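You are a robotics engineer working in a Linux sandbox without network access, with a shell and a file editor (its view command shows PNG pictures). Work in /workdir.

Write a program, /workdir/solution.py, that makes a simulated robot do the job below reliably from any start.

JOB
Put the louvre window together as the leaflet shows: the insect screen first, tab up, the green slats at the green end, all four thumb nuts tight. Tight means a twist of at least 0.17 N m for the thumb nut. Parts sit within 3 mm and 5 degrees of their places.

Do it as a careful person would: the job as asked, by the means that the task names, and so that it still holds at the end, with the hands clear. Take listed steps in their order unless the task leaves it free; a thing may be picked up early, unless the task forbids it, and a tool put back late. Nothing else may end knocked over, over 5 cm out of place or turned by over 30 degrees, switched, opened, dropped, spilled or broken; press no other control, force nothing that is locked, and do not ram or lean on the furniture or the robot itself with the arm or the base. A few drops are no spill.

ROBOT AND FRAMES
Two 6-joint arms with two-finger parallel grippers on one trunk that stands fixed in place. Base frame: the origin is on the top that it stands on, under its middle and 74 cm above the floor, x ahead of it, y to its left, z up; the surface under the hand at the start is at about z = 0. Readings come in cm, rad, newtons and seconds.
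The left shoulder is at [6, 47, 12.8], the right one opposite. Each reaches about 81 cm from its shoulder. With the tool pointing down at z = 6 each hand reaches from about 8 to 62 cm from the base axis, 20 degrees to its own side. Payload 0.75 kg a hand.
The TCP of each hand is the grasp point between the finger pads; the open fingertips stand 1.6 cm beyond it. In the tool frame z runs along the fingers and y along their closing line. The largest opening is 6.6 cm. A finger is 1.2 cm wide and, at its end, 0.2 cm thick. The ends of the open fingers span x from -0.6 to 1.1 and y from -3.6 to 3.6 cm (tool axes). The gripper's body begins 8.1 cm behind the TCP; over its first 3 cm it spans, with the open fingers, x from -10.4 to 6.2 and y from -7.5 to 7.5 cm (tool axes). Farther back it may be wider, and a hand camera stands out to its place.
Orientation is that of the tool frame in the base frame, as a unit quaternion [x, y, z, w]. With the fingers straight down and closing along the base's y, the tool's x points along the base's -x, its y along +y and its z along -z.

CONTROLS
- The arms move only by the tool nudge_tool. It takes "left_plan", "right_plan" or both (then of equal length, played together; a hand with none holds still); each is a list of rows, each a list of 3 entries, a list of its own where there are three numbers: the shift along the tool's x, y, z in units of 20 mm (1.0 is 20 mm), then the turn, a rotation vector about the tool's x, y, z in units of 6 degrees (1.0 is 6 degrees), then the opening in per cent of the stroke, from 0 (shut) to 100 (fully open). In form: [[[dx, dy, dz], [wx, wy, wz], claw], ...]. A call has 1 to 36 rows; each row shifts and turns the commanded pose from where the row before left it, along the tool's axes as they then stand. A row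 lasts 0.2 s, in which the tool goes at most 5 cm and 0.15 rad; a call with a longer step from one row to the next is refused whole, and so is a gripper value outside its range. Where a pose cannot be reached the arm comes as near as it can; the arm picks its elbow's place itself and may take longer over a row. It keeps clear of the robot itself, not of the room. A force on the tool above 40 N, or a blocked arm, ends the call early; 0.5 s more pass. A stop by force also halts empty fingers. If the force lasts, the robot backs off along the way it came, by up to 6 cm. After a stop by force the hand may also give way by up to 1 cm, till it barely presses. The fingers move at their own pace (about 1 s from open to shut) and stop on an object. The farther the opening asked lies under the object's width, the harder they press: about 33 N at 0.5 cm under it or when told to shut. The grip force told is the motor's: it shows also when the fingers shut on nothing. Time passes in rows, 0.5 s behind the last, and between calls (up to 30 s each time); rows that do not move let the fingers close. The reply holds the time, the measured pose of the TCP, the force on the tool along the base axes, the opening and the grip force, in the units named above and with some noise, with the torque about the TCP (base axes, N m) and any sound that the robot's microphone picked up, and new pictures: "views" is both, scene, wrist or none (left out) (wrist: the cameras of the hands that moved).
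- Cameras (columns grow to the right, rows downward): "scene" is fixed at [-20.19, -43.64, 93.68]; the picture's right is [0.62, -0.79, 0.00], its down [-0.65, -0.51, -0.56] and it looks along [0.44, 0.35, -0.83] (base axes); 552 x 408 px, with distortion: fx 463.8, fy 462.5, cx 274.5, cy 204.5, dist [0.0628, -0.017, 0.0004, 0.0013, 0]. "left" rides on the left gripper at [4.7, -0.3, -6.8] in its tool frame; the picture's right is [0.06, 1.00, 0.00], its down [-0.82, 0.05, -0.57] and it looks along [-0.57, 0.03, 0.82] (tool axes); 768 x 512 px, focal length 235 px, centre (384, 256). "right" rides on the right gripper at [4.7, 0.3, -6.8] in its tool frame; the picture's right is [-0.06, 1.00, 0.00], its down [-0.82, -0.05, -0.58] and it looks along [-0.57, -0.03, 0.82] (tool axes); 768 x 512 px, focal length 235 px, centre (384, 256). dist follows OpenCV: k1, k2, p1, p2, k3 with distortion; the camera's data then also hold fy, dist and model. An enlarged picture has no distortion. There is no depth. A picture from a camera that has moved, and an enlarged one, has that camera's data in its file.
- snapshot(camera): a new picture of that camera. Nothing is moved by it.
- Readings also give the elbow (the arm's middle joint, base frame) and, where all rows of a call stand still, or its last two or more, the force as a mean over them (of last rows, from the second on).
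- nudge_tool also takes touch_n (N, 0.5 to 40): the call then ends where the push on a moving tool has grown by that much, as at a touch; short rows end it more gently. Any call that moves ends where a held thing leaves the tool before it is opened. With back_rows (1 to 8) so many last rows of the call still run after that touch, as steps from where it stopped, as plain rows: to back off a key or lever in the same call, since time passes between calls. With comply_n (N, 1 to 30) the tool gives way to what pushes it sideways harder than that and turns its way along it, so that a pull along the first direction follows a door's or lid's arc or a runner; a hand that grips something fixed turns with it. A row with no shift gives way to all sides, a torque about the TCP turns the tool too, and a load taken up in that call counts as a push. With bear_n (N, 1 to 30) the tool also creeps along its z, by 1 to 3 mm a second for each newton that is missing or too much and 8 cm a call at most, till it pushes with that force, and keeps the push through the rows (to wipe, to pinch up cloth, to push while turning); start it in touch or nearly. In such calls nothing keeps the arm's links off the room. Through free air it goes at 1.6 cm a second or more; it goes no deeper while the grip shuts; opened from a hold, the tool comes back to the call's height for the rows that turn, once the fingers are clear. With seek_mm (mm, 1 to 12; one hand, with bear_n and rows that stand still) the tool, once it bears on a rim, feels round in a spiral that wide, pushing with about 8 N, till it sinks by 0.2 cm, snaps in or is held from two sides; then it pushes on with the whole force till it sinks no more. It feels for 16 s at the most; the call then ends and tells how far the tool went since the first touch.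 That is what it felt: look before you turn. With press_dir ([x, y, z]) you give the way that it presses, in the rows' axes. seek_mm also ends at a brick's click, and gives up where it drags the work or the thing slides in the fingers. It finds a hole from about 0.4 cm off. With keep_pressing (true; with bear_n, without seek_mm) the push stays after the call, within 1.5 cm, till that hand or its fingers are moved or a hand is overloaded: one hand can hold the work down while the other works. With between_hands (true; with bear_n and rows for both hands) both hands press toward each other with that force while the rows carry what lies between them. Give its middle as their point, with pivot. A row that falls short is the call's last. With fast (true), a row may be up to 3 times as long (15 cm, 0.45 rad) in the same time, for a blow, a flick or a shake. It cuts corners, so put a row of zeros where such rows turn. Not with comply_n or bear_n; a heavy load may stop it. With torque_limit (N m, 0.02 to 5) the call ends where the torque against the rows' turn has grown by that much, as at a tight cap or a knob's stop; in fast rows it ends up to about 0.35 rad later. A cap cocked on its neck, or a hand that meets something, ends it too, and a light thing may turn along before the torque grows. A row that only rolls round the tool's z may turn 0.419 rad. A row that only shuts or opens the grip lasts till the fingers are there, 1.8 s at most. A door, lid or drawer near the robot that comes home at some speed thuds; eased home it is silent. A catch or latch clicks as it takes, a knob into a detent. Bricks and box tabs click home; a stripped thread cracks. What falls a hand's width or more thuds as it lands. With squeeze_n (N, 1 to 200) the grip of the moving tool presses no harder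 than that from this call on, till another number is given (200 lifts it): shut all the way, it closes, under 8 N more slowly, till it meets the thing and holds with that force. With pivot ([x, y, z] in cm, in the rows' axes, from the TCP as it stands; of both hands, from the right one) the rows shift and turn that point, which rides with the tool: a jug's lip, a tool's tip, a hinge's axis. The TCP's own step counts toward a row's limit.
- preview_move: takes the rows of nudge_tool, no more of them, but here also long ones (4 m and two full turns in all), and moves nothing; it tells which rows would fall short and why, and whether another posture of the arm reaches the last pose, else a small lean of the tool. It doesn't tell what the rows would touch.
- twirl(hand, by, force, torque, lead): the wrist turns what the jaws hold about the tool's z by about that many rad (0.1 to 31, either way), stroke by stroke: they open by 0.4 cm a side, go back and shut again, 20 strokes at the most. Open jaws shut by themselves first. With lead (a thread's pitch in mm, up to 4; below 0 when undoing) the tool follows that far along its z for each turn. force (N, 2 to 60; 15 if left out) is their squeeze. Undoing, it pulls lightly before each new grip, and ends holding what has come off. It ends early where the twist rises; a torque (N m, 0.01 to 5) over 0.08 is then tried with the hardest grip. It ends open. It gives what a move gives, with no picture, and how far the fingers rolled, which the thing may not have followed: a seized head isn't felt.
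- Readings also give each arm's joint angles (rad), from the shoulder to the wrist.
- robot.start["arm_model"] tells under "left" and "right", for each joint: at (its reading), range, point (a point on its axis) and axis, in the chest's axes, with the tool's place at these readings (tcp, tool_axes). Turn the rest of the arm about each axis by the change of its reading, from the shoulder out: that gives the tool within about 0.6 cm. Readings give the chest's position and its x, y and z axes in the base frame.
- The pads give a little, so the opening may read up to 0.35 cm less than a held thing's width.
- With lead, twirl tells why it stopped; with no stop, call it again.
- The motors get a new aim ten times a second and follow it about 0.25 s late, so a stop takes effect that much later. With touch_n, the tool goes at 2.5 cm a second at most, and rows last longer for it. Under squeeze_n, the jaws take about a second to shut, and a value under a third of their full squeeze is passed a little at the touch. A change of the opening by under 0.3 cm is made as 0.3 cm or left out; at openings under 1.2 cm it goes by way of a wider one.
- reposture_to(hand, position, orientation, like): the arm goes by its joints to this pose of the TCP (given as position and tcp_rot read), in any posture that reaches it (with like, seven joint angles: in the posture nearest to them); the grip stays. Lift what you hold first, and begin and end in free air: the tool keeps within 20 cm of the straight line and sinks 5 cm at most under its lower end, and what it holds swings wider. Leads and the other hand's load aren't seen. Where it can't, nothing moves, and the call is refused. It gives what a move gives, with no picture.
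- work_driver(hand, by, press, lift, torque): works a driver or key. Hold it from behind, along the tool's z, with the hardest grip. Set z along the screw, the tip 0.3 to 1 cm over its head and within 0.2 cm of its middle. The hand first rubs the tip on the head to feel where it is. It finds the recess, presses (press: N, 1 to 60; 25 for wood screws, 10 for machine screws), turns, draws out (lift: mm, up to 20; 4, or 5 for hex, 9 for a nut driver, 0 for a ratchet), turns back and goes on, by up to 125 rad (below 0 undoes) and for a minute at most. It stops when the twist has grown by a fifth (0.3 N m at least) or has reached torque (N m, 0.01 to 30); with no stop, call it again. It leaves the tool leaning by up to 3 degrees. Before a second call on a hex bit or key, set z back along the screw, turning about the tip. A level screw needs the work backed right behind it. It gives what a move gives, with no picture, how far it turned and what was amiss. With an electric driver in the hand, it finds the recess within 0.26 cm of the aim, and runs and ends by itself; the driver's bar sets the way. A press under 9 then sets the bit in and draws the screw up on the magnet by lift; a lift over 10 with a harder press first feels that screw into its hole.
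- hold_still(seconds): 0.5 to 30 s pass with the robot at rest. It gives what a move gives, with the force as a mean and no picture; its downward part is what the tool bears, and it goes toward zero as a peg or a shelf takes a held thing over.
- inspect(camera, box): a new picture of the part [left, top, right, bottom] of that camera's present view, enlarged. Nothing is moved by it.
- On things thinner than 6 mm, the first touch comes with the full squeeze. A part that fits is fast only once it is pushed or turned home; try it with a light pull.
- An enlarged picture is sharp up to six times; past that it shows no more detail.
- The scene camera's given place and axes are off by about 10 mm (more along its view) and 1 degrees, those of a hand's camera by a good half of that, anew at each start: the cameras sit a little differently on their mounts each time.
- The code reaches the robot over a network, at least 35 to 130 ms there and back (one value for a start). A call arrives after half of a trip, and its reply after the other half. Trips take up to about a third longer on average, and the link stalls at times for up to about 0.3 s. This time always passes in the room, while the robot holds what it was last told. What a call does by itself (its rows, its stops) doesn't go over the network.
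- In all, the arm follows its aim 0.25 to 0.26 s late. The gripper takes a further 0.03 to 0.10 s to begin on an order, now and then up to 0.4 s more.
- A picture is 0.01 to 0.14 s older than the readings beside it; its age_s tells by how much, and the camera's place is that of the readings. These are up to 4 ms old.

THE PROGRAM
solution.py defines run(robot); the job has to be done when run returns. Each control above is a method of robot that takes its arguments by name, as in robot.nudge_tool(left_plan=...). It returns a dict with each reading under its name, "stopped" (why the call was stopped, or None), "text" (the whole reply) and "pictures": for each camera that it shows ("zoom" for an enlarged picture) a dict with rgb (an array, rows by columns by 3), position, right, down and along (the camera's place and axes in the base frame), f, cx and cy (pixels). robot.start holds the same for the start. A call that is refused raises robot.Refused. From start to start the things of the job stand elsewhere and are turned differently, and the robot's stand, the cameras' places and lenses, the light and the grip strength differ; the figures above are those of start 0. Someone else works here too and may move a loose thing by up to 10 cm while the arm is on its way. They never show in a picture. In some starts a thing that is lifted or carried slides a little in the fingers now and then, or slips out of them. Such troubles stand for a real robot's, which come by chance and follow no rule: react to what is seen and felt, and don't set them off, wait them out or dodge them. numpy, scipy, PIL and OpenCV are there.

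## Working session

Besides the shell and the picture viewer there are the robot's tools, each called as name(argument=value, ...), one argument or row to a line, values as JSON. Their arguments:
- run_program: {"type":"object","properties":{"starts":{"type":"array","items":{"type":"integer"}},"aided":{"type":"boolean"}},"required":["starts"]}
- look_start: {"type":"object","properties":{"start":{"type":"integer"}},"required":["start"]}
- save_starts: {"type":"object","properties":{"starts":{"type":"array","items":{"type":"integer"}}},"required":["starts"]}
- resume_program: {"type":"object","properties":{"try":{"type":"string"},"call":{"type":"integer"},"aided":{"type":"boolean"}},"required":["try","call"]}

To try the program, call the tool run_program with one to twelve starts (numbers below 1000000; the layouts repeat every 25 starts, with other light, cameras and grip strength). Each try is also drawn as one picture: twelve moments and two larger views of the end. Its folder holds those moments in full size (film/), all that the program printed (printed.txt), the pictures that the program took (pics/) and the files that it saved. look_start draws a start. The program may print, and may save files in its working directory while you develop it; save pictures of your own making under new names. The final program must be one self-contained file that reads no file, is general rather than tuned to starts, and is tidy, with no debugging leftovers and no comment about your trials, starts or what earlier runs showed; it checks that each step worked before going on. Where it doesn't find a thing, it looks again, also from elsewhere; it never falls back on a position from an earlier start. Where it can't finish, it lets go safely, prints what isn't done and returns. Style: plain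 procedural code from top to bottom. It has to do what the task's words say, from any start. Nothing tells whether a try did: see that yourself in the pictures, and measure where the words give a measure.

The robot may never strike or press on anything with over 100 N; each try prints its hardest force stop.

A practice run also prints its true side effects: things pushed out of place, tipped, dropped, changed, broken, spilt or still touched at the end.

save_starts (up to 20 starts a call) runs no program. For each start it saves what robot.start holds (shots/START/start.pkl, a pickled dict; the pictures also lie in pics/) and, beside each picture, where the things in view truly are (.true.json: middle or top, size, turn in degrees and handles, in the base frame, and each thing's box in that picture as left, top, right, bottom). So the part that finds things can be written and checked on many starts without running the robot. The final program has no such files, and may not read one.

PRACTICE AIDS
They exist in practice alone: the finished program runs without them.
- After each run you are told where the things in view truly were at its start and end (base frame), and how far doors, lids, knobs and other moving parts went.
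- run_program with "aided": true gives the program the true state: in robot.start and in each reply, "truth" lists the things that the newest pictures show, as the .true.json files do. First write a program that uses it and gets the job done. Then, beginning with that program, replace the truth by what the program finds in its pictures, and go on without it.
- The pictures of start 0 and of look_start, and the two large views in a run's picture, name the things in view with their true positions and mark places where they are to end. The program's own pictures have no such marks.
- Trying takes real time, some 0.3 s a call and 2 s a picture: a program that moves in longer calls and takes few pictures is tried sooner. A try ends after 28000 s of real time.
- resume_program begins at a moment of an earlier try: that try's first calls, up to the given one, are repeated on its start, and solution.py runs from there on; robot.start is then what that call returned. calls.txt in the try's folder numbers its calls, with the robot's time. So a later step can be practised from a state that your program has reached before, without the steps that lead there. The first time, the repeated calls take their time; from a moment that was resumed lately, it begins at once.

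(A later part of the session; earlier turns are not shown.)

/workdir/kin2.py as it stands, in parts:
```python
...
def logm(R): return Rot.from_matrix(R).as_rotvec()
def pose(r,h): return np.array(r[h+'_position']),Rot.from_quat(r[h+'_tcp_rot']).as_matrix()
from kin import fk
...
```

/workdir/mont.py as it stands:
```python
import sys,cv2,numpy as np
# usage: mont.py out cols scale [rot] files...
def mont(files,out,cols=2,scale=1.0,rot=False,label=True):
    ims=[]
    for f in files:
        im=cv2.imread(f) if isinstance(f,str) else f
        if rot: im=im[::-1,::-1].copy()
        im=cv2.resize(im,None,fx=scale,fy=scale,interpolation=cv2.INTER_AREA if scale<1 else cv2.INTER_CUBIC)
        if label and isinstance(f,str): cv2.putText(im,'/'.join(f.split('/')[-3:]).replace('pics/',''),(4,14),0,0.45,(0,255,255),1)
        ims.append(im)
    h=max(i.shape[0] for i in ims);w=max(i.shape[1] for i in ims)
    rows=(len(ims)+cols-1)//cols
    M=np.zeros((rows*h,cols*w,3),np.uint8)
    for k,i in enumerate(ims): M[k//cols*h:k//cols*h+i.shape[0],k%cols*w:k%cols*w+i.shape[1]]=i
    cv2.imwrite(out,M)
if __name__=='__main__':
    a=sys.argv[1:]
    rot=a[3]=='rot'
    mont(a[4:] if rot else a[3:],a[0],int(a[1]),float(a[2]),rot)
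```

```bash
mkdir -p /workdir/src; cd /workdir; cat > src/a_base.py <<'E'
import cv2
import numpy as np
from scipy.spatial.transform import Rotation

# ---------------------------------------------------------------- geometry (cm, rad)

EX, EY, EZ = np.eye(3)
DEG = np.pi / 180


def turn(rotvec):
    return Rotation.from_rotvec(rotvec).as_matrix()


def rotvec(R):
    return Rotation.from_matrix(R).as_rotvec()


def pose(position=(0, 0, 0), R=np.eye(3)):
    T = np.eye(4)
    T[:3, :3], T[:3, 3] = R, position
    return T


def flat(x, y, yaw, z=0.0):
    return pose((x, y, z), turn(EZ * yaw))


def inv(T):
    return pose(-T[:3, :3].T @ T[:3, 3], T[:3, :3].T)


def apply(T, points):
    return np.asarray(points, float) @ T[:3, :3].T + T[:3, 3]


def shifted(T, by):
    return pose(T[:3, 3] + by, T[:3, :3])


def yaw_of(T):
    return np.arctan2(T[1, 0], T[0, 0])


def wrap(angle):
    return (angle + np.pi) % (2 * np.pi) - np.pi


def unit(v):
    return v / np.maximum(np.linalg.norm(v, axis=-1, keepdims=True), 1e-9)


def gap(A, B):
    """Distance and angle between two poses."""
    return np.linalg.norm(A[:3, 3] - B[:3, 3]), np.linalg.norm(rotvec(A[:3, :3].T @ B[:3, :3]))


def between(A, B, share):
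    R = A[:3, :3] @ turn(rotvec(A[:3, :3].T @ B[:3, :3]) * share)
    return pose(A[:3, 3] + (B[:3, 3] - A[:3, 3]) * share, R)
E
cat > src/b_shapes.py <<'E'


# ---------------------------------------------------------------- shapes of the parts

# An edge is sought as a step in one of these colour mixes; ANY takes a step of any colour.
ANY, BRIGHT, DARK, GREEN, GREY, BRASS = range(6)
MIXES = np.array([[0, 0, 0], [.1, .3, .6], [-.5, -.3, -.2], [-1.2, 1.2, 0], [-1, 0, 1.3], [1, .3, -1]])

FRAME_L, FRAME_W, FRAME_H = 13.3, 11.0, 7.2     # half length, half width, height; +x is the green end
BAR_IN, LINER_IN, LINER_FOOT = 8.8, 8.0, 2.3
RAIL_IN, RAIL_H, LEDGE_IN, LEDGE_H = 12.5, 4.45, 7.0, 0.3
STUD_X, STUD_Y, STUD_TOP = 10.0, 9.5, 8.8
GROOVE_PITCH, GROOVE_SLOPE, GROOVE_HALF = 3.9, 50 * DEG, 0.19
GROOVE_END = np.array([11.57, 0, 2.73])         # the bottom of the groove next to the green end
GROOVE_DOWN = np.array([np.cos(GROOVE_SLOPE), 0, -np.sin(GROOVE_SLOPE)])
GROOVE_UP = np.array([np.sin(GROOVE_SLOPE), 0, np.cos(GROOVE_SLOPE)])
MOUTH = (-4.25, -3.3)                           # its lips along the frame, from its bottom
SLAT_HALF = np.array([8.7, 0.15, 2.8])
STRIP_HALF = np.array([13.3, 1.55, 0.4])
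SCREEN_L, SCREEN_W, SCREEN_H, SCREEN_RIM = 12.35, 7.85, 0.5, 1.0
TAB_HALF, TAB_TOP = (0.25, 2.0), 1.9
NUT_R, NUT_H, NUT_HUB, NUT_RING, NUT_HOLE = 1.22, 1.6, 0.5, 0.55, 0.3


def line(a, b, faces, inside, mix, outline=False, step=0.5):
    """Sample rows of an edge: place, direction, two face normals, the side that the mix is high on."""
    a, b = np.array(a, float), np.array(b, float)
    count = max(1, round(np.linalg.norm(b - a) / step))
    places = a + np.outer((np.arange(count) + 0.5) / count, b - a)
    rest = np.concatenate([unit(b - a), faces[0], faces[-1], inside, [mix, outline]])
    return np.hstack([places, np.tile(rest, (count, 1))])


def prism(corners, low, high, mix, step=0.5):
    """The outline edges of an upright prism with corners in counter-clockwise order."""
    corners = [np.array([x, y, 0.0]) for x, y in corners]
    rows = []
    for before, a, b in zip(np.roll(corners, 1, 0), corners, np.roll(corners, -1, 0)):
        out, last = unit(np.cross(b - a, EZ)), unit(np.cross(a - before, EZ))
        rows += [line(a + EZ * high, b + EZ * high, [out, EZ], -out - EZ, mix, True, step),
                 line(a + EZ * low, b + EZ * low, [out, -EZ], EZ - out, mix, True, step),
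                 line(a + EZ * low, a + EZ * high, [out, last], -out - last, mix, True, step)]
    return rows


def oblong(half_x, half_y, x=0.0, y=0.0):
    return [(x + half_x, y + half_y), (x - half_x, y + half_y), (x - half_x, y - half_y), (x + half_x, y - half_y)]


def circle(radius, count, x=0.0, y=0.0):
    return [(x + radius * np.cos(a), y + radius * np.sin(a)) for a in np.arange(count) * 2 * np.pi / count]


def painted(corners, z, mix, sign=1, step=0.5):
    """The border of a level patch, with the mix high inside it (or outside, for sign -1)."""
    corners = [np.array([x, y, z]) for x, y in corners]
    return [line(a, b, [EZ], sign * np.cross(EZ, b - a), mix, False, step)
            for a, b in zip(corners, np.roll(corners, -1, 0))]


def shape(edges, boxes):
    """Edges to look for, and boxes (low corner, high corner) that hide what is behind them."""
    return {"edges": np.vstack(edges), "boxes": np.sort(np.array(boxes, float), axis=1)}


def frame_shape():
    L, W, H = FRAME_L, FRAME_W, FRAME_H
    edges, boxes = [], []
    for s in (1, -1):
        side, bar, liner = s * EY, s * BAR_IN, s * LINER_IN
        boxes += [[(-L, liner, 0), (L, s * W, H)], [(-L, s * LEDGE_IN, 0), (L, liner, LEDGE_H)],
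                  [(s * RAIL_IN, -LINER_IN, 0), (s * L, LINER_IN, RAIL_H)]]
        edges += [line((-L, s * W, H), (L, s * W, H), [EZ, side], -side, ANY),
                  line((-L, bar, H), (L, bar, H), [EZ], side, BRIGHT),
                  line((-L, s * W, 0), (L, s * W, 0), [side], EZ, ANY, step=1.5),
                  line((-RAIL_IN, liner, LINER_FOOT), (RAIL_IN, liner, LINER_FOOT), [-side], EZ, DARK, step=1),
                  line((-RAIL_IN, s * LEDGE_IN, LEDGE_H), (RAIL_IN, s * LEDGE_IN, LEDGE_H), [EZ], side, GREY, step=1)]
        for e in (1, -1):
            end = e * EX
            edges += [line((e * L, bar, H), (e * L, s * W, H), [EZ, end], -end, ANY, step=0.25),
                      line((e * L, liner, H), (e * L, bar, H), [EZ, end], -end, ANY, True, 0.25),
                      line((e * L, s * W, 0), (e * L, s * W, H), [side, end], -end - side, ANY, True),
                      line((e * L, liner, RAIL_H), (e * L, liner, H), [-side, end], side - end, ANY, True)]
            edges += prism(circle(0.29, 8, e * STUD_X, s * STUD_Y), H + 0.2, STUD_TOP - 0.1, ANY, 0.35)[2::3]
        lip = L
        for k in range(6):
            foot = GROOVE_END + (-k * GROOVE_PITCH, liner, 0)
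            for w in (1, -1):
                wall = foot + w * GROOVE_HALF * GROOVE_UP
                edges.append(line(wall, wall - 5.2 * GROOVE_DOWN, [-side], -w * GROOVE_UP, DARK, step=0.7))
            x = foot[0] + MOUTH[1]
            edges += [line((x, liner, H), (x, bar, H), [EZ], EX, ANY, step=0.25),
                      line((x, liner, H), (lip, liner, H), [EZ, -side], side, ANY)]
            lip = foot[0] + MOUTH[0]
    for e, mix in ((1, GREEN), (-1, GREY)):
        for x, face in ((e * L, e * EX), (e * RAIL_IN, -e * EX)):
            edges.append(line((x, -LINER_IN, RAIL_H), (x, LINER_IN, RAIL_H), [EZ, face], -face - EZ, mix, True))
    edges += [line((L, -LINER_IN, 0), (L, LINER_IN, 0), [EX], EZ, GREEN, step=1)]
    return shape(edges, boxes)


def screen_shape():
    edges = prism(oblong(SCREEN_L, SCREEN_W), 0, SCREEN_H, ANY)
    edges += prism(oblong(*TAB_HALF), SCREEN_H, TAB_TOP, BRIGHT, 0.25)
    edges += [line((e * TAB_HALF[0], -TAB_HALF[1], SCREEN_H), (e * TAB_HALF[0], TAB_HALF[1], SCREEN_H),
                   [e * EX], EZ, BRIGHT, step=0.25) for e in (1, -1)]
    return shape(edges, [[(-SCREEN_L, -SCREEN_W, 0), (SCREEN_L, SCREEN_W, SCREEN_H)],
                         [(-TAB_HALF[0], -TAB_HALF[1], 0), (*TAB_HALF, TAB_TOP)]])


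def slat_shape(mix):
    x, y, z = SLAT_HALF
    return shape(prism(oblong(x, y), -z, z, mix, 0.4), [[-SLAT_HALF, SLAT_HALF]])


def strip_shape():
    x, y, z = STRIP_HALF
    edges = prism(oblong(x, y), -z, z, BRIGHT, 0.4)
    for e in (1, -1):
        edges += painted(circle(0.37, 10, e * STUD_X), z, DARK)
    return shape(edges, [[-STRIP_HALF, STRIP_HALF]])


def nut_shape():
    edges = prism(circle(NUT_R, 20), NUT_HUB, NUT_H, DARK)
    edges += painted(circle(NUT_RING, 20), NUT_H, BRASS) + painted(circle(NUT_HOLE, 12), NUT_H, BRASS, -1)
    return shape(edges, [[(-0.85, -0.85, NUT_HUB), (0.85, 0.85, NUT_H)]])


# One finger, with y counted outward from its tip's inner face: the edges of its outline, and convex pieces.
FINGER_EDGES = [((0.6, 0.05, 1.6), (1.2, 2.2, -2.8), EY), ((0.6, 0.03, 1.6), (-0.6, 0.03, 1.6), -EY),
                ((-0.6, 0.03, 1.6), (-2.6, 0.78, -5.0), -EY)]
FINGER_PIECES = [
    [(0.6, 0, 1.6), (-0.6, 0, 1.6), (0.6, 0.2, 1.6), (-0.6, 0.2, 1.6), (1.3, 0.5, -3.3), (1.3, 2.5, -3.3),
     (-2.9, 0.7, -5.6), (-2.9, 2.5, -5.6), (1.3, 0.7, -6), (1.3, 2.5, -6)],
    [(x, y, z) for y in (0.55, 2.5) for x, z in ((1.2, -3.3), (1.95, -4.1), (2.3, -4.8), (2.3, -5.5), (2, -6.1), (0, -6))],
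    [(x, y, z) for x in (-2.2, 2) for y in (0.65, 2.5) for z in (-5.9, -8.1)]]
E
cat > src/c_vision.py <<'E'


# ---------------------------------------------------------------- pictures

def project(view, points):
    """Pixel places and depths of points of the base frame."""
    local = apply(inv(view["T"]), points)
    depth = np.maximum(local[..., 2], 1e-3)
    return local[..., :2] / depth[..., None] * view["f"] + view["centre"], local[..., 2]


def finger_pieces(tool, width):
    return [apply(tool, (np.array(piece) + EY * width / 2) * (1, side, 1))
            for piece in FINGER_PIECES for side in (1, -1)]


def cover(view, pieces, margin):
    """Mask of the pixels that these convex pieces hide."""
    mask = np.zeros(view["image"].shape[:2], np.uint8)
    for piece in pieces:
        pixels, depth = project(view, piece)
        if (depth > 0.5).sum() > 2:
            hull = cv2.convexHull(np.clip(pixels[depth > 0.5], -9000, 9000).astype(np.int32))
            cv2.fillConvexPoly(mask, hull, 1)
            cv2.polylines(mask, [hull], True, 1, 2 * margin + 1)
    return mask.astype(bool)


def hidden(eye, points, things):
    """Which points have a box of one of these things between them and the eye."""
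    out = np.zeros(len(points), bool)
    for thing in things:
        into = inv(thing["T"])
        start, ray = apply(into, eye), (points - eye) @ into[:3, :3].T
        ray = np.where(np.abs(ray) < 1e-9, 1e-9, ray)
        for low, high in thing["shape"]["boxes"]:
            a, b = (low + 0.04 - start) / ray, (high - 0.04 - start) / ray
            enter, leave = np.minimum(a, b).max(1), np.maximum(a, b).min(1)
            out |= (enter < leave) & (enter < 1) & (leave > 0)
    return out


def visible_edges(view, thing, things):
    """Place, pixel, pixel normal (toward the high side) and colour mix of each edge sample in sight."""
    rows, R, eye = thing["shape"]["edges"], thing["T"][:3, :3], view["T"][:3, 3]
    places = apply(thing["T"], rows[:, :3])
    sight = unit(eye - places)
    front = [np.sum(rows[:, k:k + 3] @ R.T * sight, 1) > 0 for k in (6, 9)]
    pixels, depth = project(view, places)
    height, width = view["mask"].shape
    keep = np.where(rows[:, 16] > 0, front[0] ^ front[1], front[0] | front[1]) & (depth > 1)
    keep &= (pixels > 3).all(1) & (pixels < (width - 4, height - 4)).all(1)
    keep &= np.linalg.norm(np.cross(rows[:, 3:6] @ R.T, sight), axis=1) > 0.2
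    keep[keep] = ~view["mask"][pixels[keep, 1].astype(int), pixels[keep, 0].astype(int)]
    keep[keep] = ~hidden(eye, places[keep], things)
    rows, places, pixels = rows[keep], places[keep], pixels[keep]
    along = unit(project(view, places + 0.01 * rows[:, 3:6] @ R.T)[0] - pixels)
    normals = along[:, ::-1] * (1, -1)
    inward = project(view, places + 0.01 * rows[:, 12:15] @ R.T)[0] - pixels
    normals *= np.where(np.sum(inward * normals, 1) < 0, -1, 1)[:, None]
    return places, pixels, normals, rows[:, 15].astype(int)


def edge_candidates(view, pixels, normals, mixes, reach):
    """Offsets (pixels) and strengths (0 to 1) of the best colour steps across each sample."""
    steps = np.arange(-reach - 2, reach + 3)
    line_up = pixels[:, None] + steps[:, None] * normals[:, None]
    profile = 0
    for aside in (-1.5, 0, 1.5):
        grid = (line_up + aside * (normals[:, None, ::-1] * (1, -1))).astype(np.float32)
        profile = profile + cv2.remap(view["image"], grid, None, cv2.INTER_CUBIC, borderMode=cv2.BORDER_REPLICATE) / 3
    blocked = cv2.remap(view["mask"].view(np.uint8), line_up.astype(np.float32), None, cv2.INTER_NEAREST, borderValue=1)
    slope = profile[:, 2:] - profile[:, :-2]
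    step = np.where(mixes[:, None] == ANY, np.linalg.norm(slope, axis=2) * 0.58,
                    np.einsum("nkc,nc->nk", slope, MIXES[mixes]))
    before, here, after = step[:, :-2], step[:, 1:-1], step[:, 2:]
    contrast = np.maximum(here, 0) / (profile[:, 2:-2].mean(2) + 30)
    strength = np.where((here >= before) & (here > after) & (blocked[:, 2:-2] == 0),
                        contrast ** 2 / (contrast ** 2 + 0.1 ** 2), 0)
    offset = steps[2:-2] + 0.5 * (after - before) / np.maximum(2 * here - before - after, 1e-6)
    best = np.argsort(-strength, axis=1)[:, :2 + reach // 5]
    return np.clip(np.take_along_axis(offset, best, 1), -99, 99), np.take_along_axis(strength, best, 1)


def freedom(movers, about, shift, tilt):
    """Lets the movers go together, by about so much along and round the axes of the pose `about`."""
    spread = np.concatenate([np.broadcast_to(shift, 3), np.broadcast_to(tilt, 3)])
    basis = np.kron(np.eye(2), about[:3, :3]) * spread
    return {"movers": movers, "origin": about[:3, 3].copy(), "basis": basis[:, spread > 0]}


def linearise(views, sought, things, freedoms, reach):
    """For all samples: how each freedom moves them across their edge, their candidates, and whose they are."""
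    blocks = []
    for v, view in enumerate(views):
        axes, eye = view["T"][:3, :3], view["T"][:3, 3]
        for t, thing in enumerate(sought):
            places, pixels, normals, mixes = visible_edges(view, thing, things)
            if not len(places):
                continue
            depth = (places - eye) @ axes[:, 2]
            tip = -np.sum(normals * (pixels - view["centre"]), 1)
            pull = np.column_stack([normals * view["f"], tip]) @ axes.T / depth[:, None]
            columns = []
            for free in freedoms:
                sign = sum((mover is thing) - (mover is view) for mover in free["movers"])
                columns.append(sign * np.hstack([pull, np.cross(places - free["origin"], pull)]) @ free["basis"])
            offsets, strengths = edge_candidates(view, pixels, normals, mixes, reach)
            blocks.append((np.hstack(columns), offsets, strengths, np.full(len(places), t), np.full(len(places), v)))
    return [np.concatenate(part) for part in zip(*blocks)]


def climb(rates, offsets, strengths, guesses, done, widths):
    """Moves each guess uphill while the catch round the edges narrows; gives guesses, scores and matches."""
    for width in widths:
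        for _ in range(3):
            miss = offsets - (guesses @ rates.T)[:, :, None]
            match = strengths * np.exp(-0.5 * (miss / width) ** 2)
            weight = match / np.maximum(match.sum(2, keepdims=True), 1.0) / max(width, 1.2) ** 2
            normal = (rates.T * weight.sum(2)[:, None]) @ rates + np.eye(len(done))
            force = (weight * miss).sum(2) @ rates - guesses - done
            guesses = guesses + np.linalg.solve(normal, force[..., None])[..., 0]
    match = match.max(2)
    return guesses, match.sum(1) - 2 * ((guesses + done) ** 2).sum(1), match


def fit(views, sought, freedoms, others=(), reach=12):
    """Moves cameras and things within their freedoms till the edges of the sought things lie on those in the
    pictures. Gives, for each sought thing, the share of its edge samples that match and their number."""
    things = list(sought) + list(others)
    done = np.zeros(sum(free["basis"].shape[1] for free in freedoms))
    rounds = [(reach, 24), (max(reach // 2, 4), 12), (4, 1), (3, 1)]
    for span, tries in rounds if reach > 4 else rounds[2:]:
        samples = linearise(views, sought, things, freedoms, span)
        if not samples:
            return [(0.0, 0)] * len(sought)
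        rates, offsets, strengths, owner, _ = samples
        guesses = np.zeros((tries, len(done)))
        if tries > 1:
            cloud = np.random.default_rng(span).normal(size=(600, len(done)))
            cloud *= min(1.0, 0.4 * span / (np.sqrt(np.mean((cloud @ rates.T) ** 2)) + 1e-9))
            few = slice(None, None, max(1, len(rates) // 250))
            miss = offsets[few] - (cloud @ rates[few].T)[:, :, None]
            worth = (strengths[few] * np.exp(-0.5 * (miss / (span / 6)) ** 2)).max(2).sum(1)
            guesses[1:] = cloud[np.argsort(-worth)[:tries - 1]]
        widths = np.geomspace(span / 4, 1.0, 4) if tries > 1 else (1.0, 0.7)
        guesses, scores, match = climb(rates, offsets, strengths, guesses, done, widths)
        step, match = guesses[scores.argmax()], match[scores.argmax()]
        done += step
        for free in freedoms:
            twist, step = free["basis"] @ step[:free["basis"].shape[1]], step[free["basis"].shape[1]:]
            R = turn(twist[3:])
            motion = pose(free["origin"] + twist[:3] - R @ free["origin"], R)
            for mover in free["movers"]:
                mover["T"] = motion @ mover["T"]
    return [(match[owner == t].sum() / max((owner == t).sum(), 1), int((owner == t).sum())) for t in range(len(sought))]
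E
cat > dv.py <<'E'
import pickle,glob,json,time,os
for _f in ['a_base','b_shapes','c_vision']: exec(open(f'/workdir/src/{_f}.py').read())
from mont import mont
np.set_printoptions(precision=2,suppress=True,linewidth=200)
def rpose(r,h): return pose(r[h+'_position'],Rotation.from_quat(r[h+'_tcp_rot']).as_matrix())
def mkview(pic):
    R=Rotation.from_matrix(np.array([pic['right'],pic['down'],pic['along']]).T).as_matrix()
    im=cv2.GaussianBlur(np.asarray(pic['rgb']).astype(np.float32),(0,0),0.6)
    return dict(T=pose(pic['position'],R),f=pic['f'],centre=np.array([pic['cx'],pic['cy']])-.5,image=im,mask=np.zeros(im.shape[:2],bool))
def draw(view,sought,others=(),scale=1.0,rot=True):
    im=(255*(view['image'].clip(0,255)/255)**0.7).astype(np.uint8)[:,:,::-1].copy()
    im[view['mask']]=im[view['mask']]//2+np.array([40,0,0],np.uint8)
    im=cv2.resize(im,None,fx=scale,fy=scale,interpolation=cv2.INTER_CUBIC)
    for t in sought:
        P,px,n,m=visible_edges(view,t,list(sought)+list(others))
        if not len(P): continue
        o,s=edge_candidates(view,px,n,m,3);mt=(s*np.exp(-.5*(o/0.8)**2)).max(1)
        for p,k in zip(px,mt):
            cv2.circle(im,tuple((((p+.5)*scale-.5)*16).astype(int)),int(14),(0,255,0) if k>.4 else (0,0,255),-1,cv2.LINE_AA,4)
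    return im[::-1,::-1].copy() if rot else im
E
cat > t_finger.py <<'E'
from dv import *
from scipy.optimize import least_squares
def finger_shape(width,E):
    rows=[]
    for s in (1,-1):
        for a,b,out in E:
            a,b=[(np.array(p)+EY*width/2)*(1,s,1) for p in (a,b)]
            rows.append(line(a,b,[np.array([1.,0,-1])],-out*s,DARK,step=0.15))
    return {'edges':np.vstack(rows),'boxes':[]}
if __name__=='__main__':
  ims=[];out=[]
  for k in [0,1,2,3,4,5,6,7,8,9,10,11,12,13,14,16,20,24]:
    s=pickle.load(open(f'shots/{k}/start.pkl','rb'))
    for h in ['left','right']:
        tool=rpose(s,h);best=None
        th=dict(T=tool,shape=finger_shape(s[h+'_width'],FINGER_EDGES))
        for dz in (-1,0,1):
            v=mkview(s['pictures'][h]);T0=v['T'].copy();v['T']=v['T']@pose((0,0,dz))
            q=fit([v],[th],[freedom([v],v['T'],(.6,.6,.6),0)],reach=50)
            q=fit([v],[th],[freedom([v],v['T'],.2,.6*DEG)],reach=6)
            if best is None or q[0][0]>best[0]: best=(q[0][0],v)
        v=best[1];d=inv(T0)@v['T']
        print(k,h,round(best[0],2),d[:3,3],rotvec(d[:3,:3])/DEG,(inv(tool)@v['T'])[:3,3]); out.append(d[:3,3])
        v['mask']=cover(v,finger_pieces(tool,s[h+'_width']),0)
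        im=draw(v,[]);v['mask'][:]=0
        if k<3: ims.append(cv2.addWeighted(im,.6,draw(v,[th]),.4,0))
  print(np.mean(out,0),np.std(out,0))
  mont(ims,'v/a.png',2,0.9)
E
time python3 t_finger.py
```

```text
0 left 0.43 [-0.27  0.34 -0.88] [-0.26 -0.75 -1.37] [ 4.96 -0.51 -7.73]
0 right 0.37 [-0.2   0.71 -1.23] [-0.09  0.7   1.13] [ 4.79  0.15 -8.18]
1 left 0.34 [0.06 0.68 0.57] [-0.72  1.21  1.15] [ 3.79 -0.22 -6.72]
1 right 0.39 [-0.95  0.55  1.05] [ 1.6   0.04 -0.25] [ 3.77 -0.79 -6.21]
2 left 0.52 [ 0.08 -0.34  0.56] [ 0.76 -1.31 -1.92] [ 4.72 -0.15 -6.15]
2 right 0.48 [ 0.14  0.43 -0.21] [ 1.17 -1.45 -1.37] [ 4.45  0.49 -7.2 ]
3 left 0.32 [-0.38  0.99  0.06] [-0.96  0.58  0.19] [ 3.98 -0.61 -7.23]
3 right 0.39 [-0.01  0.48  0.43] [-0.13 -1.15 -1.8 ] [ 4.15  0.29 -6.69]
4 left 0.48 [-0.11 -0.06  0.74] [ 2.16  0.19 -0.2 ] [ 4.28 -0.33 -6.16]
4 right 0.38 [ 0.13  0.56 -1.42] [-0.25 -1.19 -1.01] [ 5.    0.38 -8.27]
5 left 0.29 [0.55 0.58 0.22] [-0.51 -0.18 -0.27] [ 4.19  0.23 -6.96]
5 right 0.33 [ 0.06  0.46 -1.12] [-1.02  1.04  0.84] [ 5.04  0.38 -7.97]
6 left 0.31 [0.21 0.28 0.02] [ 0.37 -0.03 -0.08] [ 4.42 -0.07 -6.91]
6 right 0.47 [0.09 0.94 0.16] [ 2.19 -0.16 -0.31] [ 3.81  0.22 -7.19]
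7 left 0.44 [ 0.83  0.52 -0.48] [-0.18 -0.96 -0.76] [ 4.59  0.59 -7.47]
7 right 0.31 [ 0.44  0.47 -0.9 ] [-0.4  -1.02 -1.01] [ 4.73  0.7  -7.78]
8 left 0.45 [-0.62  0.38 -0.35] [0.27 1.34 1.24] [ 4.53 -0.96 -7.28]
8 right 0.36 [ 0.02  0.45 -0.55] [-0.88  1.16  1.28] [ 4.71  0.2  -7.44]
9 left 0.43 [ 0.05  0.2  -0.31] [-0.17 -1.18 -1.54] [ 4.76 -0.17 -7.16]
9 right 0.38 [ 0.14 -0.16 -0.76] [-0.14  1.09  1.19] [ 5.19  0.53 -7.28]
10 left 0.39 [ 0.3   0.27 -0.16] [-0.65 -1.1  -1.38] [ 4.62 -0.03 -7.09]
10 right 0.33 [-0.12  0.9   0.08] [-1.01  0.85  0.94] [ 3.99  0.15 -7.23]
11 left 0.4 [-0.07  0.52  0.51] [-0.79 -1.09 -1.73] [ 3.92 -0.35 -6.69]
11 right 0.42 [0.25 0.3  0.03] [-0.43  0.76  1.11] [ 4.42  0.45 -6.88]
12 left 0.43 [ 0.42  0.21 -0.1 ] [ 0.29 -0.99 -1.  ] [ 4.63  0.08 -7.  ]
12 right 0.43 [ 0.25  0.52 -1.36] [ 1.28 -0.21 -0.37] [ 5.06  0.56 -8.13]
13 left 0.41 [ 0.55  0.68 -0.89] [-0.61 -1.   -0.81] [ 4.76  0.23 -7.92]
13 right 0.37 [-0.38  0.76 -0.55] [-0.64  0.89  1.02] [ 4.47 -0.05 -7.63]
14 left 0.41 [-0.19  1.03 -0.4 ] [-0.65  0.98  1.29] [ 4.14 -0.45 -7.73]
14 right 0.28 [0.26 1.19 0.09] [-0.3  -0.68 -0.95] [ 3.7   0.56 -7.36]
16 left 0.41 [ 0.15 -0.62  0.12] [-0.74  0.91  0.35] [ 5.1  -0.18 -6.35]
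16 right 0.4 [ 0.14  0.46 -0.63] [0.02 0.93 1.39] [ 4.64  0.35 -7.52]
20 left 0.43 [-0.31  0.04  0.28] [0.37 1.33 1.75] [ 4.45 -0.62 -6.57]
20 right 0.26 [-0.07  0.64 -0.48] [ 1.09 -0.23 -0.13] [ 4.49  0.14 -7.52]
24 left 0.39 [-0.12  0.31 -0.35] [-0.56  1.1   1.3 ] [ 4.67 -0.42 -7.28]
24 right 0.41 [ 0.1   0.6  -1.01] [-0.73 -0.96 -1.03] [ 4.84  0.41 -7.96]
[ 0.04  0.45 -0.26] [0.33 0.37 0.61]
real	0m7.818s
user	0m14.497s
sys	0m0.583s
```

View /workdir/v/a.png

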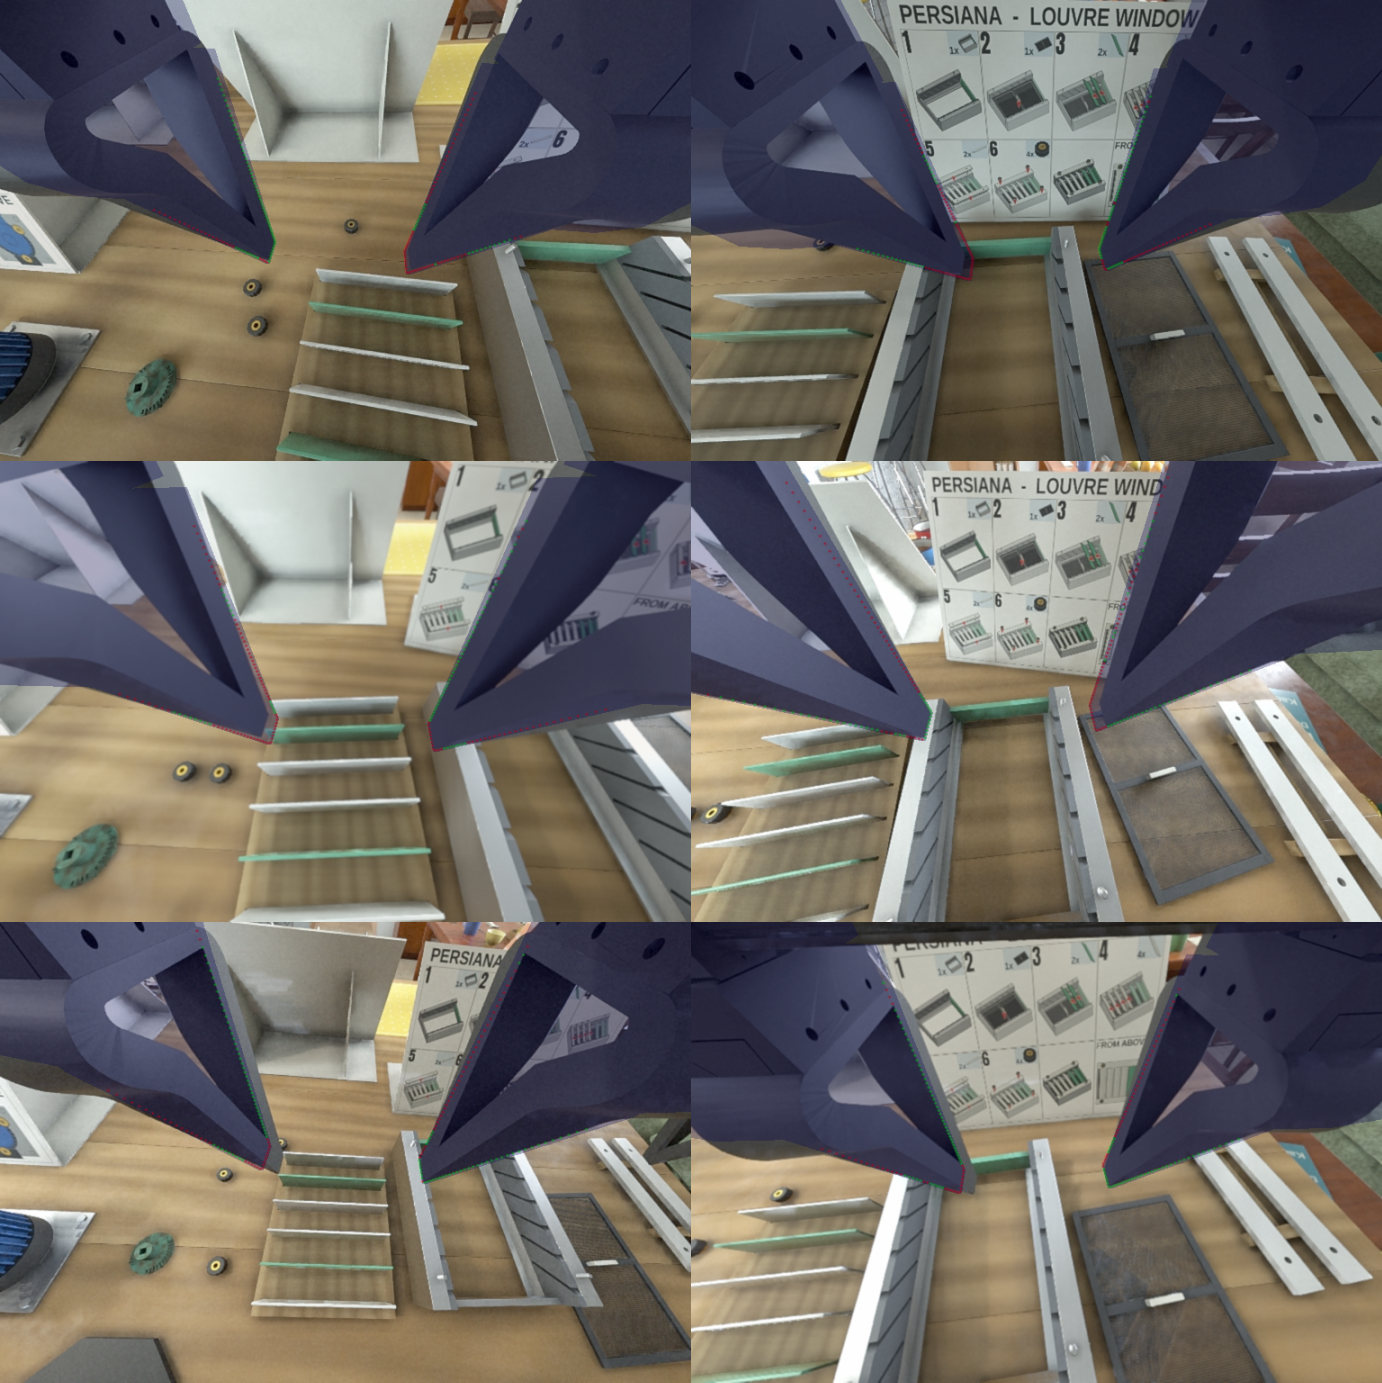

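```bash
cd /workdir && ls -la . src && cat src/a_base.py src/b_shapes.py
```

```text
.:
total 76
drwxr-xr-x  8 agent agent 4096 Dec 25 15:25 .
drwxr-xr-x 22 root  root  4096 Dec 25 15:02 ..
-rw-r--r--  1 agent agent 2278 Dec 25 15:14 dev0.py
-rw-r--r--  1 agent agent 1303 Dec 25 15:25 dv.py
-rw-r--r--  1 agent agent 4272 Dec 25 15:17 geo0.py
-rw-r--r--  1 agent agent 2298 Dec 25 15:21 geo1.py
-rw-r--r--  1 agent agent  700 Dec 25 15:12 kin.py
-rw-r--r--  1 agent agent  570 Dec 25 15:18 kin2.py
-rw-r--r--  1 agent agent  912 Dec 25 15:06 mont.py
drwxr-xr-x  2 agent agent 4096 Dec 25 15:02 pics
drwxr-xr-x  8 agent agent 4096 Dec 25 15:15 runs
drwxr-xr-x 20 agent agent 4096 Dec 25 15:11 shots
-rw-r--r--  1 agent agent 2399 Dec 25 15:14 solution.py
drwxr-xr-x  2 agent agent 4096 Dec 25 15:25 src
drwxr-xr-x  3 agent agent 4096 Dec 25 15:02 start0
-rw-r--r--  1 agent agent 1324 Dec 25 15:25 t_finger.py
-rw-r--r--  1 agent agent  770 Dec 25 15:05 tab.py
drwxr-xr-x  2 agent agent 4096 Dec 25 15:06 v

src:
total 32
drwxr-xr-x 2 agent agent 4096 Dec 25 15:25 .
drwxr-xr-x 8 agent agent 4096 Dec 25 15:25 ..
-rw-r--r-- 1 agent agent 1276 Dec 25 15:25 a_base.py
-rw-r--r-- 1 agent agent 7293 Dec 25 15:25 b_shapes.py
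-rw-r--r-- 1 agent agent 8544 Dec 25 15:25 c_vision.py
import cv2
import numpy as np
from scipy.spatial.transform import Rotation

# ---------------------------------------------------------------- geometry (cm, rad)

EX, EY, EZ = np.eye(3)
DEG = np.pi / 180


def turn(rotvec):
    return Rotation.from_rotvec(rotvec).as_matrix()


def rotvec(R):
    return Rotation.from_matrix(R).as_rotvec()


def pose(position=(0, 0, 0), R=np.eye(3)):
    T = np.eye(4)
    T[:3, :3], T[:3, 3] = R, position
    return T


def flat(x, y, yaw, z=0.0):
    return pose((x, y, z), turn(EZ * yaw))


def inv(T):
    return pose(-T[:3, :3].T @ T[:3, 3], T[:3, :3].T)


def apply(T, points):
    return np.asarray(points, float) @ T[:3, :3].T + T[:3, 3]


def shifted(T, by):
    return pose(T[:3, 3] + by, T[:3, :3])


def yaw_of(T):
    return np.arctan2(T[1, 0], T[0, 0])


def wrap(angle):
    return (angle + np.pi) % (2 * np.pi) - np.pi


def unit(v):
    return v / np.maximum(np.linalg.norm(v, axis=-1, keepdims=True), 1e-9)


def gap(A, B):
    """Distance and angle between two poses."""
    return np.linalg.norm(A[:3, 3] - B[:3, 3]), np.linalg.norm(rotvec(A[:3, :3].T @ B[:3, :3]))


def between(A, B, share):
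    R = A[:3, :3] @ turn(rotvec(A[:3, :3].T @ B[:3, :3]) * share)
    return pose(A[:3, 3] + (B[:3, 3] - A[:3, 3]) * share, R)


# ---------------------------------------------------------------- shapes of the parts

# An edge is sought as a step in one of these colour mixes; ANY takes a step of any colour.
ANY, BRIGHT, DARK, GREEN, GREY, BRASS = range(6)
MIXES = np.array([[0, 0, 0], [.1, .3, .6], [-.5, -.3, -.2], [-1.2, 1.2, 0], [-1, 0, 1.3], [1, .3, -1]])

FRAME_L, FRAME_W, FRAME_H = 13.3, 11.0, 7.2     # half length, half width, height; +x is the green end
BAR_IN, LINER_IN, LINER_FOOT = 8.8, 8.0, 2.3
RAIL_IN, RAIL_H, LEDGE_IN, LEDGE_H = 12.5, 4.45, 7.0, 0.3
STUD_X, STUD_Y, STUD_TOP = 10.0, 9.5, 8.8
GROOVE_PITCH, GROOVE_SLOPE, GROOVE_HALF = 3.9, 50 * DEG, 0.19
GROOVE_END = np.array([11.57, 0, 2.73])         # the bottom of the groove next to the green end
GROOVE_DOWN = np.array([np.cos(GROOVE_SLOPE), 0, -np.sin(GROOVE_SLOPE)])
GROOVE_UP = np.array([np.sin(GROOVE_SLOPE), 0, np.cos(GROOVE_SLOPE)])
MOUTH = (-4.25, -3.3)                           # its lips along the frame, from its bottom
SLAT_HALF = np.array([8.7, 0.15, 2.8])
STRIP_HALF = np.array([13.3, 1.55, 0.4])
SCREEN_L, SCREEN_W, SCREEN_H, SCREEN_RIM = 12.35, 7.85, 0.5, 1.0
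TAB_HALF, TAB_TOP = (0.25, 2.0), 1.9
NUT_R, NUT_H, NUT_HUB, NUT_RING, NUT_HOLE = 1.22, 1.6, 0.5, 0.55, 0.3


def line(a, b, faces, inside, mix, outline=False, step=0.5):
    """Sample rows of an edge: place, direction, two face normals, the side that the mix is high on."""
    a, b = np.array(a, float), np.array(b, float)
    count = max(1, round(np.linalg.norm(b - a) / step))
    places = a + np.outer((np.arange(count) + 0.5) / count, b - a)
    rest = np.concatenate([unit(b - a), faces[0], faces[-1], inside, [mix, outline]])
    return np.hstack([places, np.tile(rest, (count, 1))])


def prism(corners, low, high, mix, step=0.5):
    """The outline edges of an upright prism with corners in counter-clockwise order."""
    corners = [np.array([x, y, 0.0]) for x, y in corners]
    rows = []
    for before, a, b in zip(np.roll(corners, 1, 0), corners, np.roll(corners, -1, 0)):
        out, last = unit(np.cross(b - a, EZ)), unit(np.cross(a - before, EZ))
        rows += [line(a + EZ * high, b + EZ * high, [out, EZ], -out - EZ, mix, True, step),
                 line(a + EZ * low, b + EZ * low, [out, -EZ], EZ - out, mix, True, step),
                 line(a + EZ * low, a + EZ * high, [out, last], -out - last, mix, True, step)]
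    return rows


def oblong(half_x, half_y, x=0.0, y=0.0):
    return [(x + half_x, y + half_y), (x - half_x, y + half_y), (x - half_x, y - half_y), (x + half_x, y - half_y)]


def circle(radius, count, x=0.0, y=0.0):
    return [(x + radius * np.cos(a), y + radius * np.sin(a)) for a in np.arange(count) * 2 * np.pi / count]


def painted(corners, z, mix, sign=1, step=0.5):
    """The border of a level patch, with the mix high inside it (or outside, for sign -1)."""
    corners = [np.array([x, y, z]) for x, y in corners]
    return [line(a, b, [EZ], sign * np.cross(EZ, b - a), mix, False, step)
            for a, b in zip(corners, np.roll(corners, -1, 0))]


def shape(edges, boxes):
    """Edges to look for, and boxes (low corner, high corner) that hide what is behind them."""
    return {"edges": np.vstack(edges), "boxes": np.sort(np.array(boxes, float), axis=1)}


def frame_shape():
    L, W, H = FRAME_L, FRAME_W, FRAME_H
    edges, boxes = [], []
    for s in (1, -1):
        side, bar, liner = s * EY, s * BAR_IN, s * LINER_IN
        boxes += [[(-L, liner, 0), (L, s * W, H)], [(-L, s * LEDGE_IN, 0), (L, liner, LEDGE_H)],
                  [(s * RAIL_IN, -LINER_IN, 0), (s * L, LINER_IN, RAIL_H)]]
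        edges += [line((-L, s * W, H), (L, s * W, H), [EZ, side], -side, ANY),
                  line((-L, bar, H), (L, bar, H), [EZ], side, BRIGHT),
                  line((-L, s * W, 0), (L, s * W, 0), [side], EZ, ANY, step=1.5),
                  line((-RAIL_IN, liner, LINER_FOOT), (RAIL_IN, liner, LINER_FOOT), [-side], EZ, DARK, step=1),
                  line((-RAIL_IN, s * LEDGE_IN, LEDGE_H), (RAIL_IN, s * LEDGE_IN, LEDGE_H), [EZ], side, GREY, step=1)]
        for e in (1, -1):
            end = e * EX
            edges += [line((e * L, bar, H), (e * L, s * W, H), [EZ, end], -end, ANY, step=0.25),
                      line((e * L, liner, H), (e * L, bar, H), [EZ, end], -end, ANY, True, 0.25),
                      line((e * L, s * W, 0), (e * L, s * W, H), [side, end], -end - side, ANY, True),
                      line((e * L, liner, RAIL_H), (e * L, liner, H), [-side, end], side - end, ANY, True)]
            edges += prism(circle(0.29, 8, e * STUD_X, s * STUD_Y), H + 0.2, STUD_TOP - 0.1, ANY, 0.35)[2::3]
        lip = L
        for k in range(6):
            foot = GROOVE_END + (-k * GROOVE_PITCH, liner, 0)
            for w in (1, -1):
                wall = foot + w * GROOVE_HALF * GROOVE_UP
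                edges.append(line(wall, wall - 5.2 * GROOVE_DOWN, [-side], -w * GROOVE_UP, DARK, step=0.7))
            x = foot[0] + MOUTH[1]
            edges += [line((x, liner, H), (x, bar, H), [EZ], EX, ANY, step=0.25),
                      line((x, liner, H), (lip, liner, H), [EZ, -side], side, ANY)]
            lip = foot[0] + MOUTH[0]
    for e, mix in ((1, GREEN), (-1, GREY)):
        for x, face in ((e * L, e * EX), (e * RAIL_IN, -e * EX)):
            edges.append(line((x, -LINER_IN, RAIL_H), (x, LINER_IN, RAIL_H), [EZ, face], -face - EZ, mix, True))
    edges += [line((L, -LINER_IN, 0), (L, LINER_IN, 0), [EX], EZ, GREEN, step=1)]
    return shape(edges, boxes)


def screen_shape():
    edges = prism(oblong(SCREEN_L, SCREEN_W), 0, SCREEN_H, ANY)
    edges += prism(oblong(*TAB_HALF), SCREEN_H, TAB_TOP, BRIGHT, 0.25)
    edges += [line((e * TAB_HALF[0], -TAB_HALF[1], SCREEN_H), (e * TAB_HALF[0], TAB_HALF[1], SCREEN_H),
                   [e * EX], EZ, BRIGHT, step=0.25) for e in (1, -1)]
    return shape(edges, [[(-SCREEN_L, -SCREEN_W, 0), (SCREEN_L, SCREEN_W, SCREEN_H)],
                         [(-TAB_HALF[0], -TAB_HALF[1], 0), (*TAB_HALF, TAB_TOP)]])


def slat_shape(mix):
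    x, y, z = SLAT_HALF
    return shape(prism(oblong(x, y), -z, z, mix, 0.4), [[-SLAT_HALF, SLAT_HALF]])


def strip_shape():
    x, y, z = STRIP_HALF
    edges = prism(oblong(x, y), -z, z, BRIGHT, 0.4)
    for e in (1, -1):
        edges += painted(circle(0.37, 10, e * STUD_X), z, DARK)
    return shape(edges, [[-STRIP_HALF, STRIP_HALF]])


def nut_shape():
    edges = prism(circle(NUT_R, 20), NUT_HUB, NUT_H, DARK)
    edges += painted(circle(NUT_RING, 20), NUT_H, BRASS) + painted(circle(NUT_HOLE, 12), NUT_H, BRASS, -1)
    return shape(edges, [[(-0.85, -0.85, NUT_HUB), (0.85, 0.85, NUT_H)]])


# One finger, with y counted outward from its tip's inner face: the edges of its outline, and convex pieces.
FINGER_EDGES = [((0.6, 0.05, 1.6), (1.2, 2.2, -2.8), EY), ((0.6, 0.03, 1.6), (-0.6, 0.03, 1.6), -EY),
                ((-0.6, 0.03, 1.6), (-2.6, 0.78, -5.0), -EY)]
FINGER_PIECES = [
    [(0.6, 0, 1.6), (-0.6, 0, 1.6), (0.6, 0.2, 1.6), (-0.6, 0.2, 1.6), (1.3, 0.5, -3.3), (1.3, 2.5, -3.3),
     (-2.9, 0.7, -5.6), (-2.9, 2.5, -5.6), (1.3, 0.7, -6), (1.3, 2.5, -6)],
    [(x, y, z) for y in (0.55, 2.5) for x, z in ((1.2, -3.3), (1.95, -4.1), (2.3, -4.8), (2.3, -5.5), (2, -6.1), (0, -6))],
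    [(x, y, z) for x in (-2.2, 2) for y in (0.65, 2.5) for z in (-5.9, -8.1)]]
```

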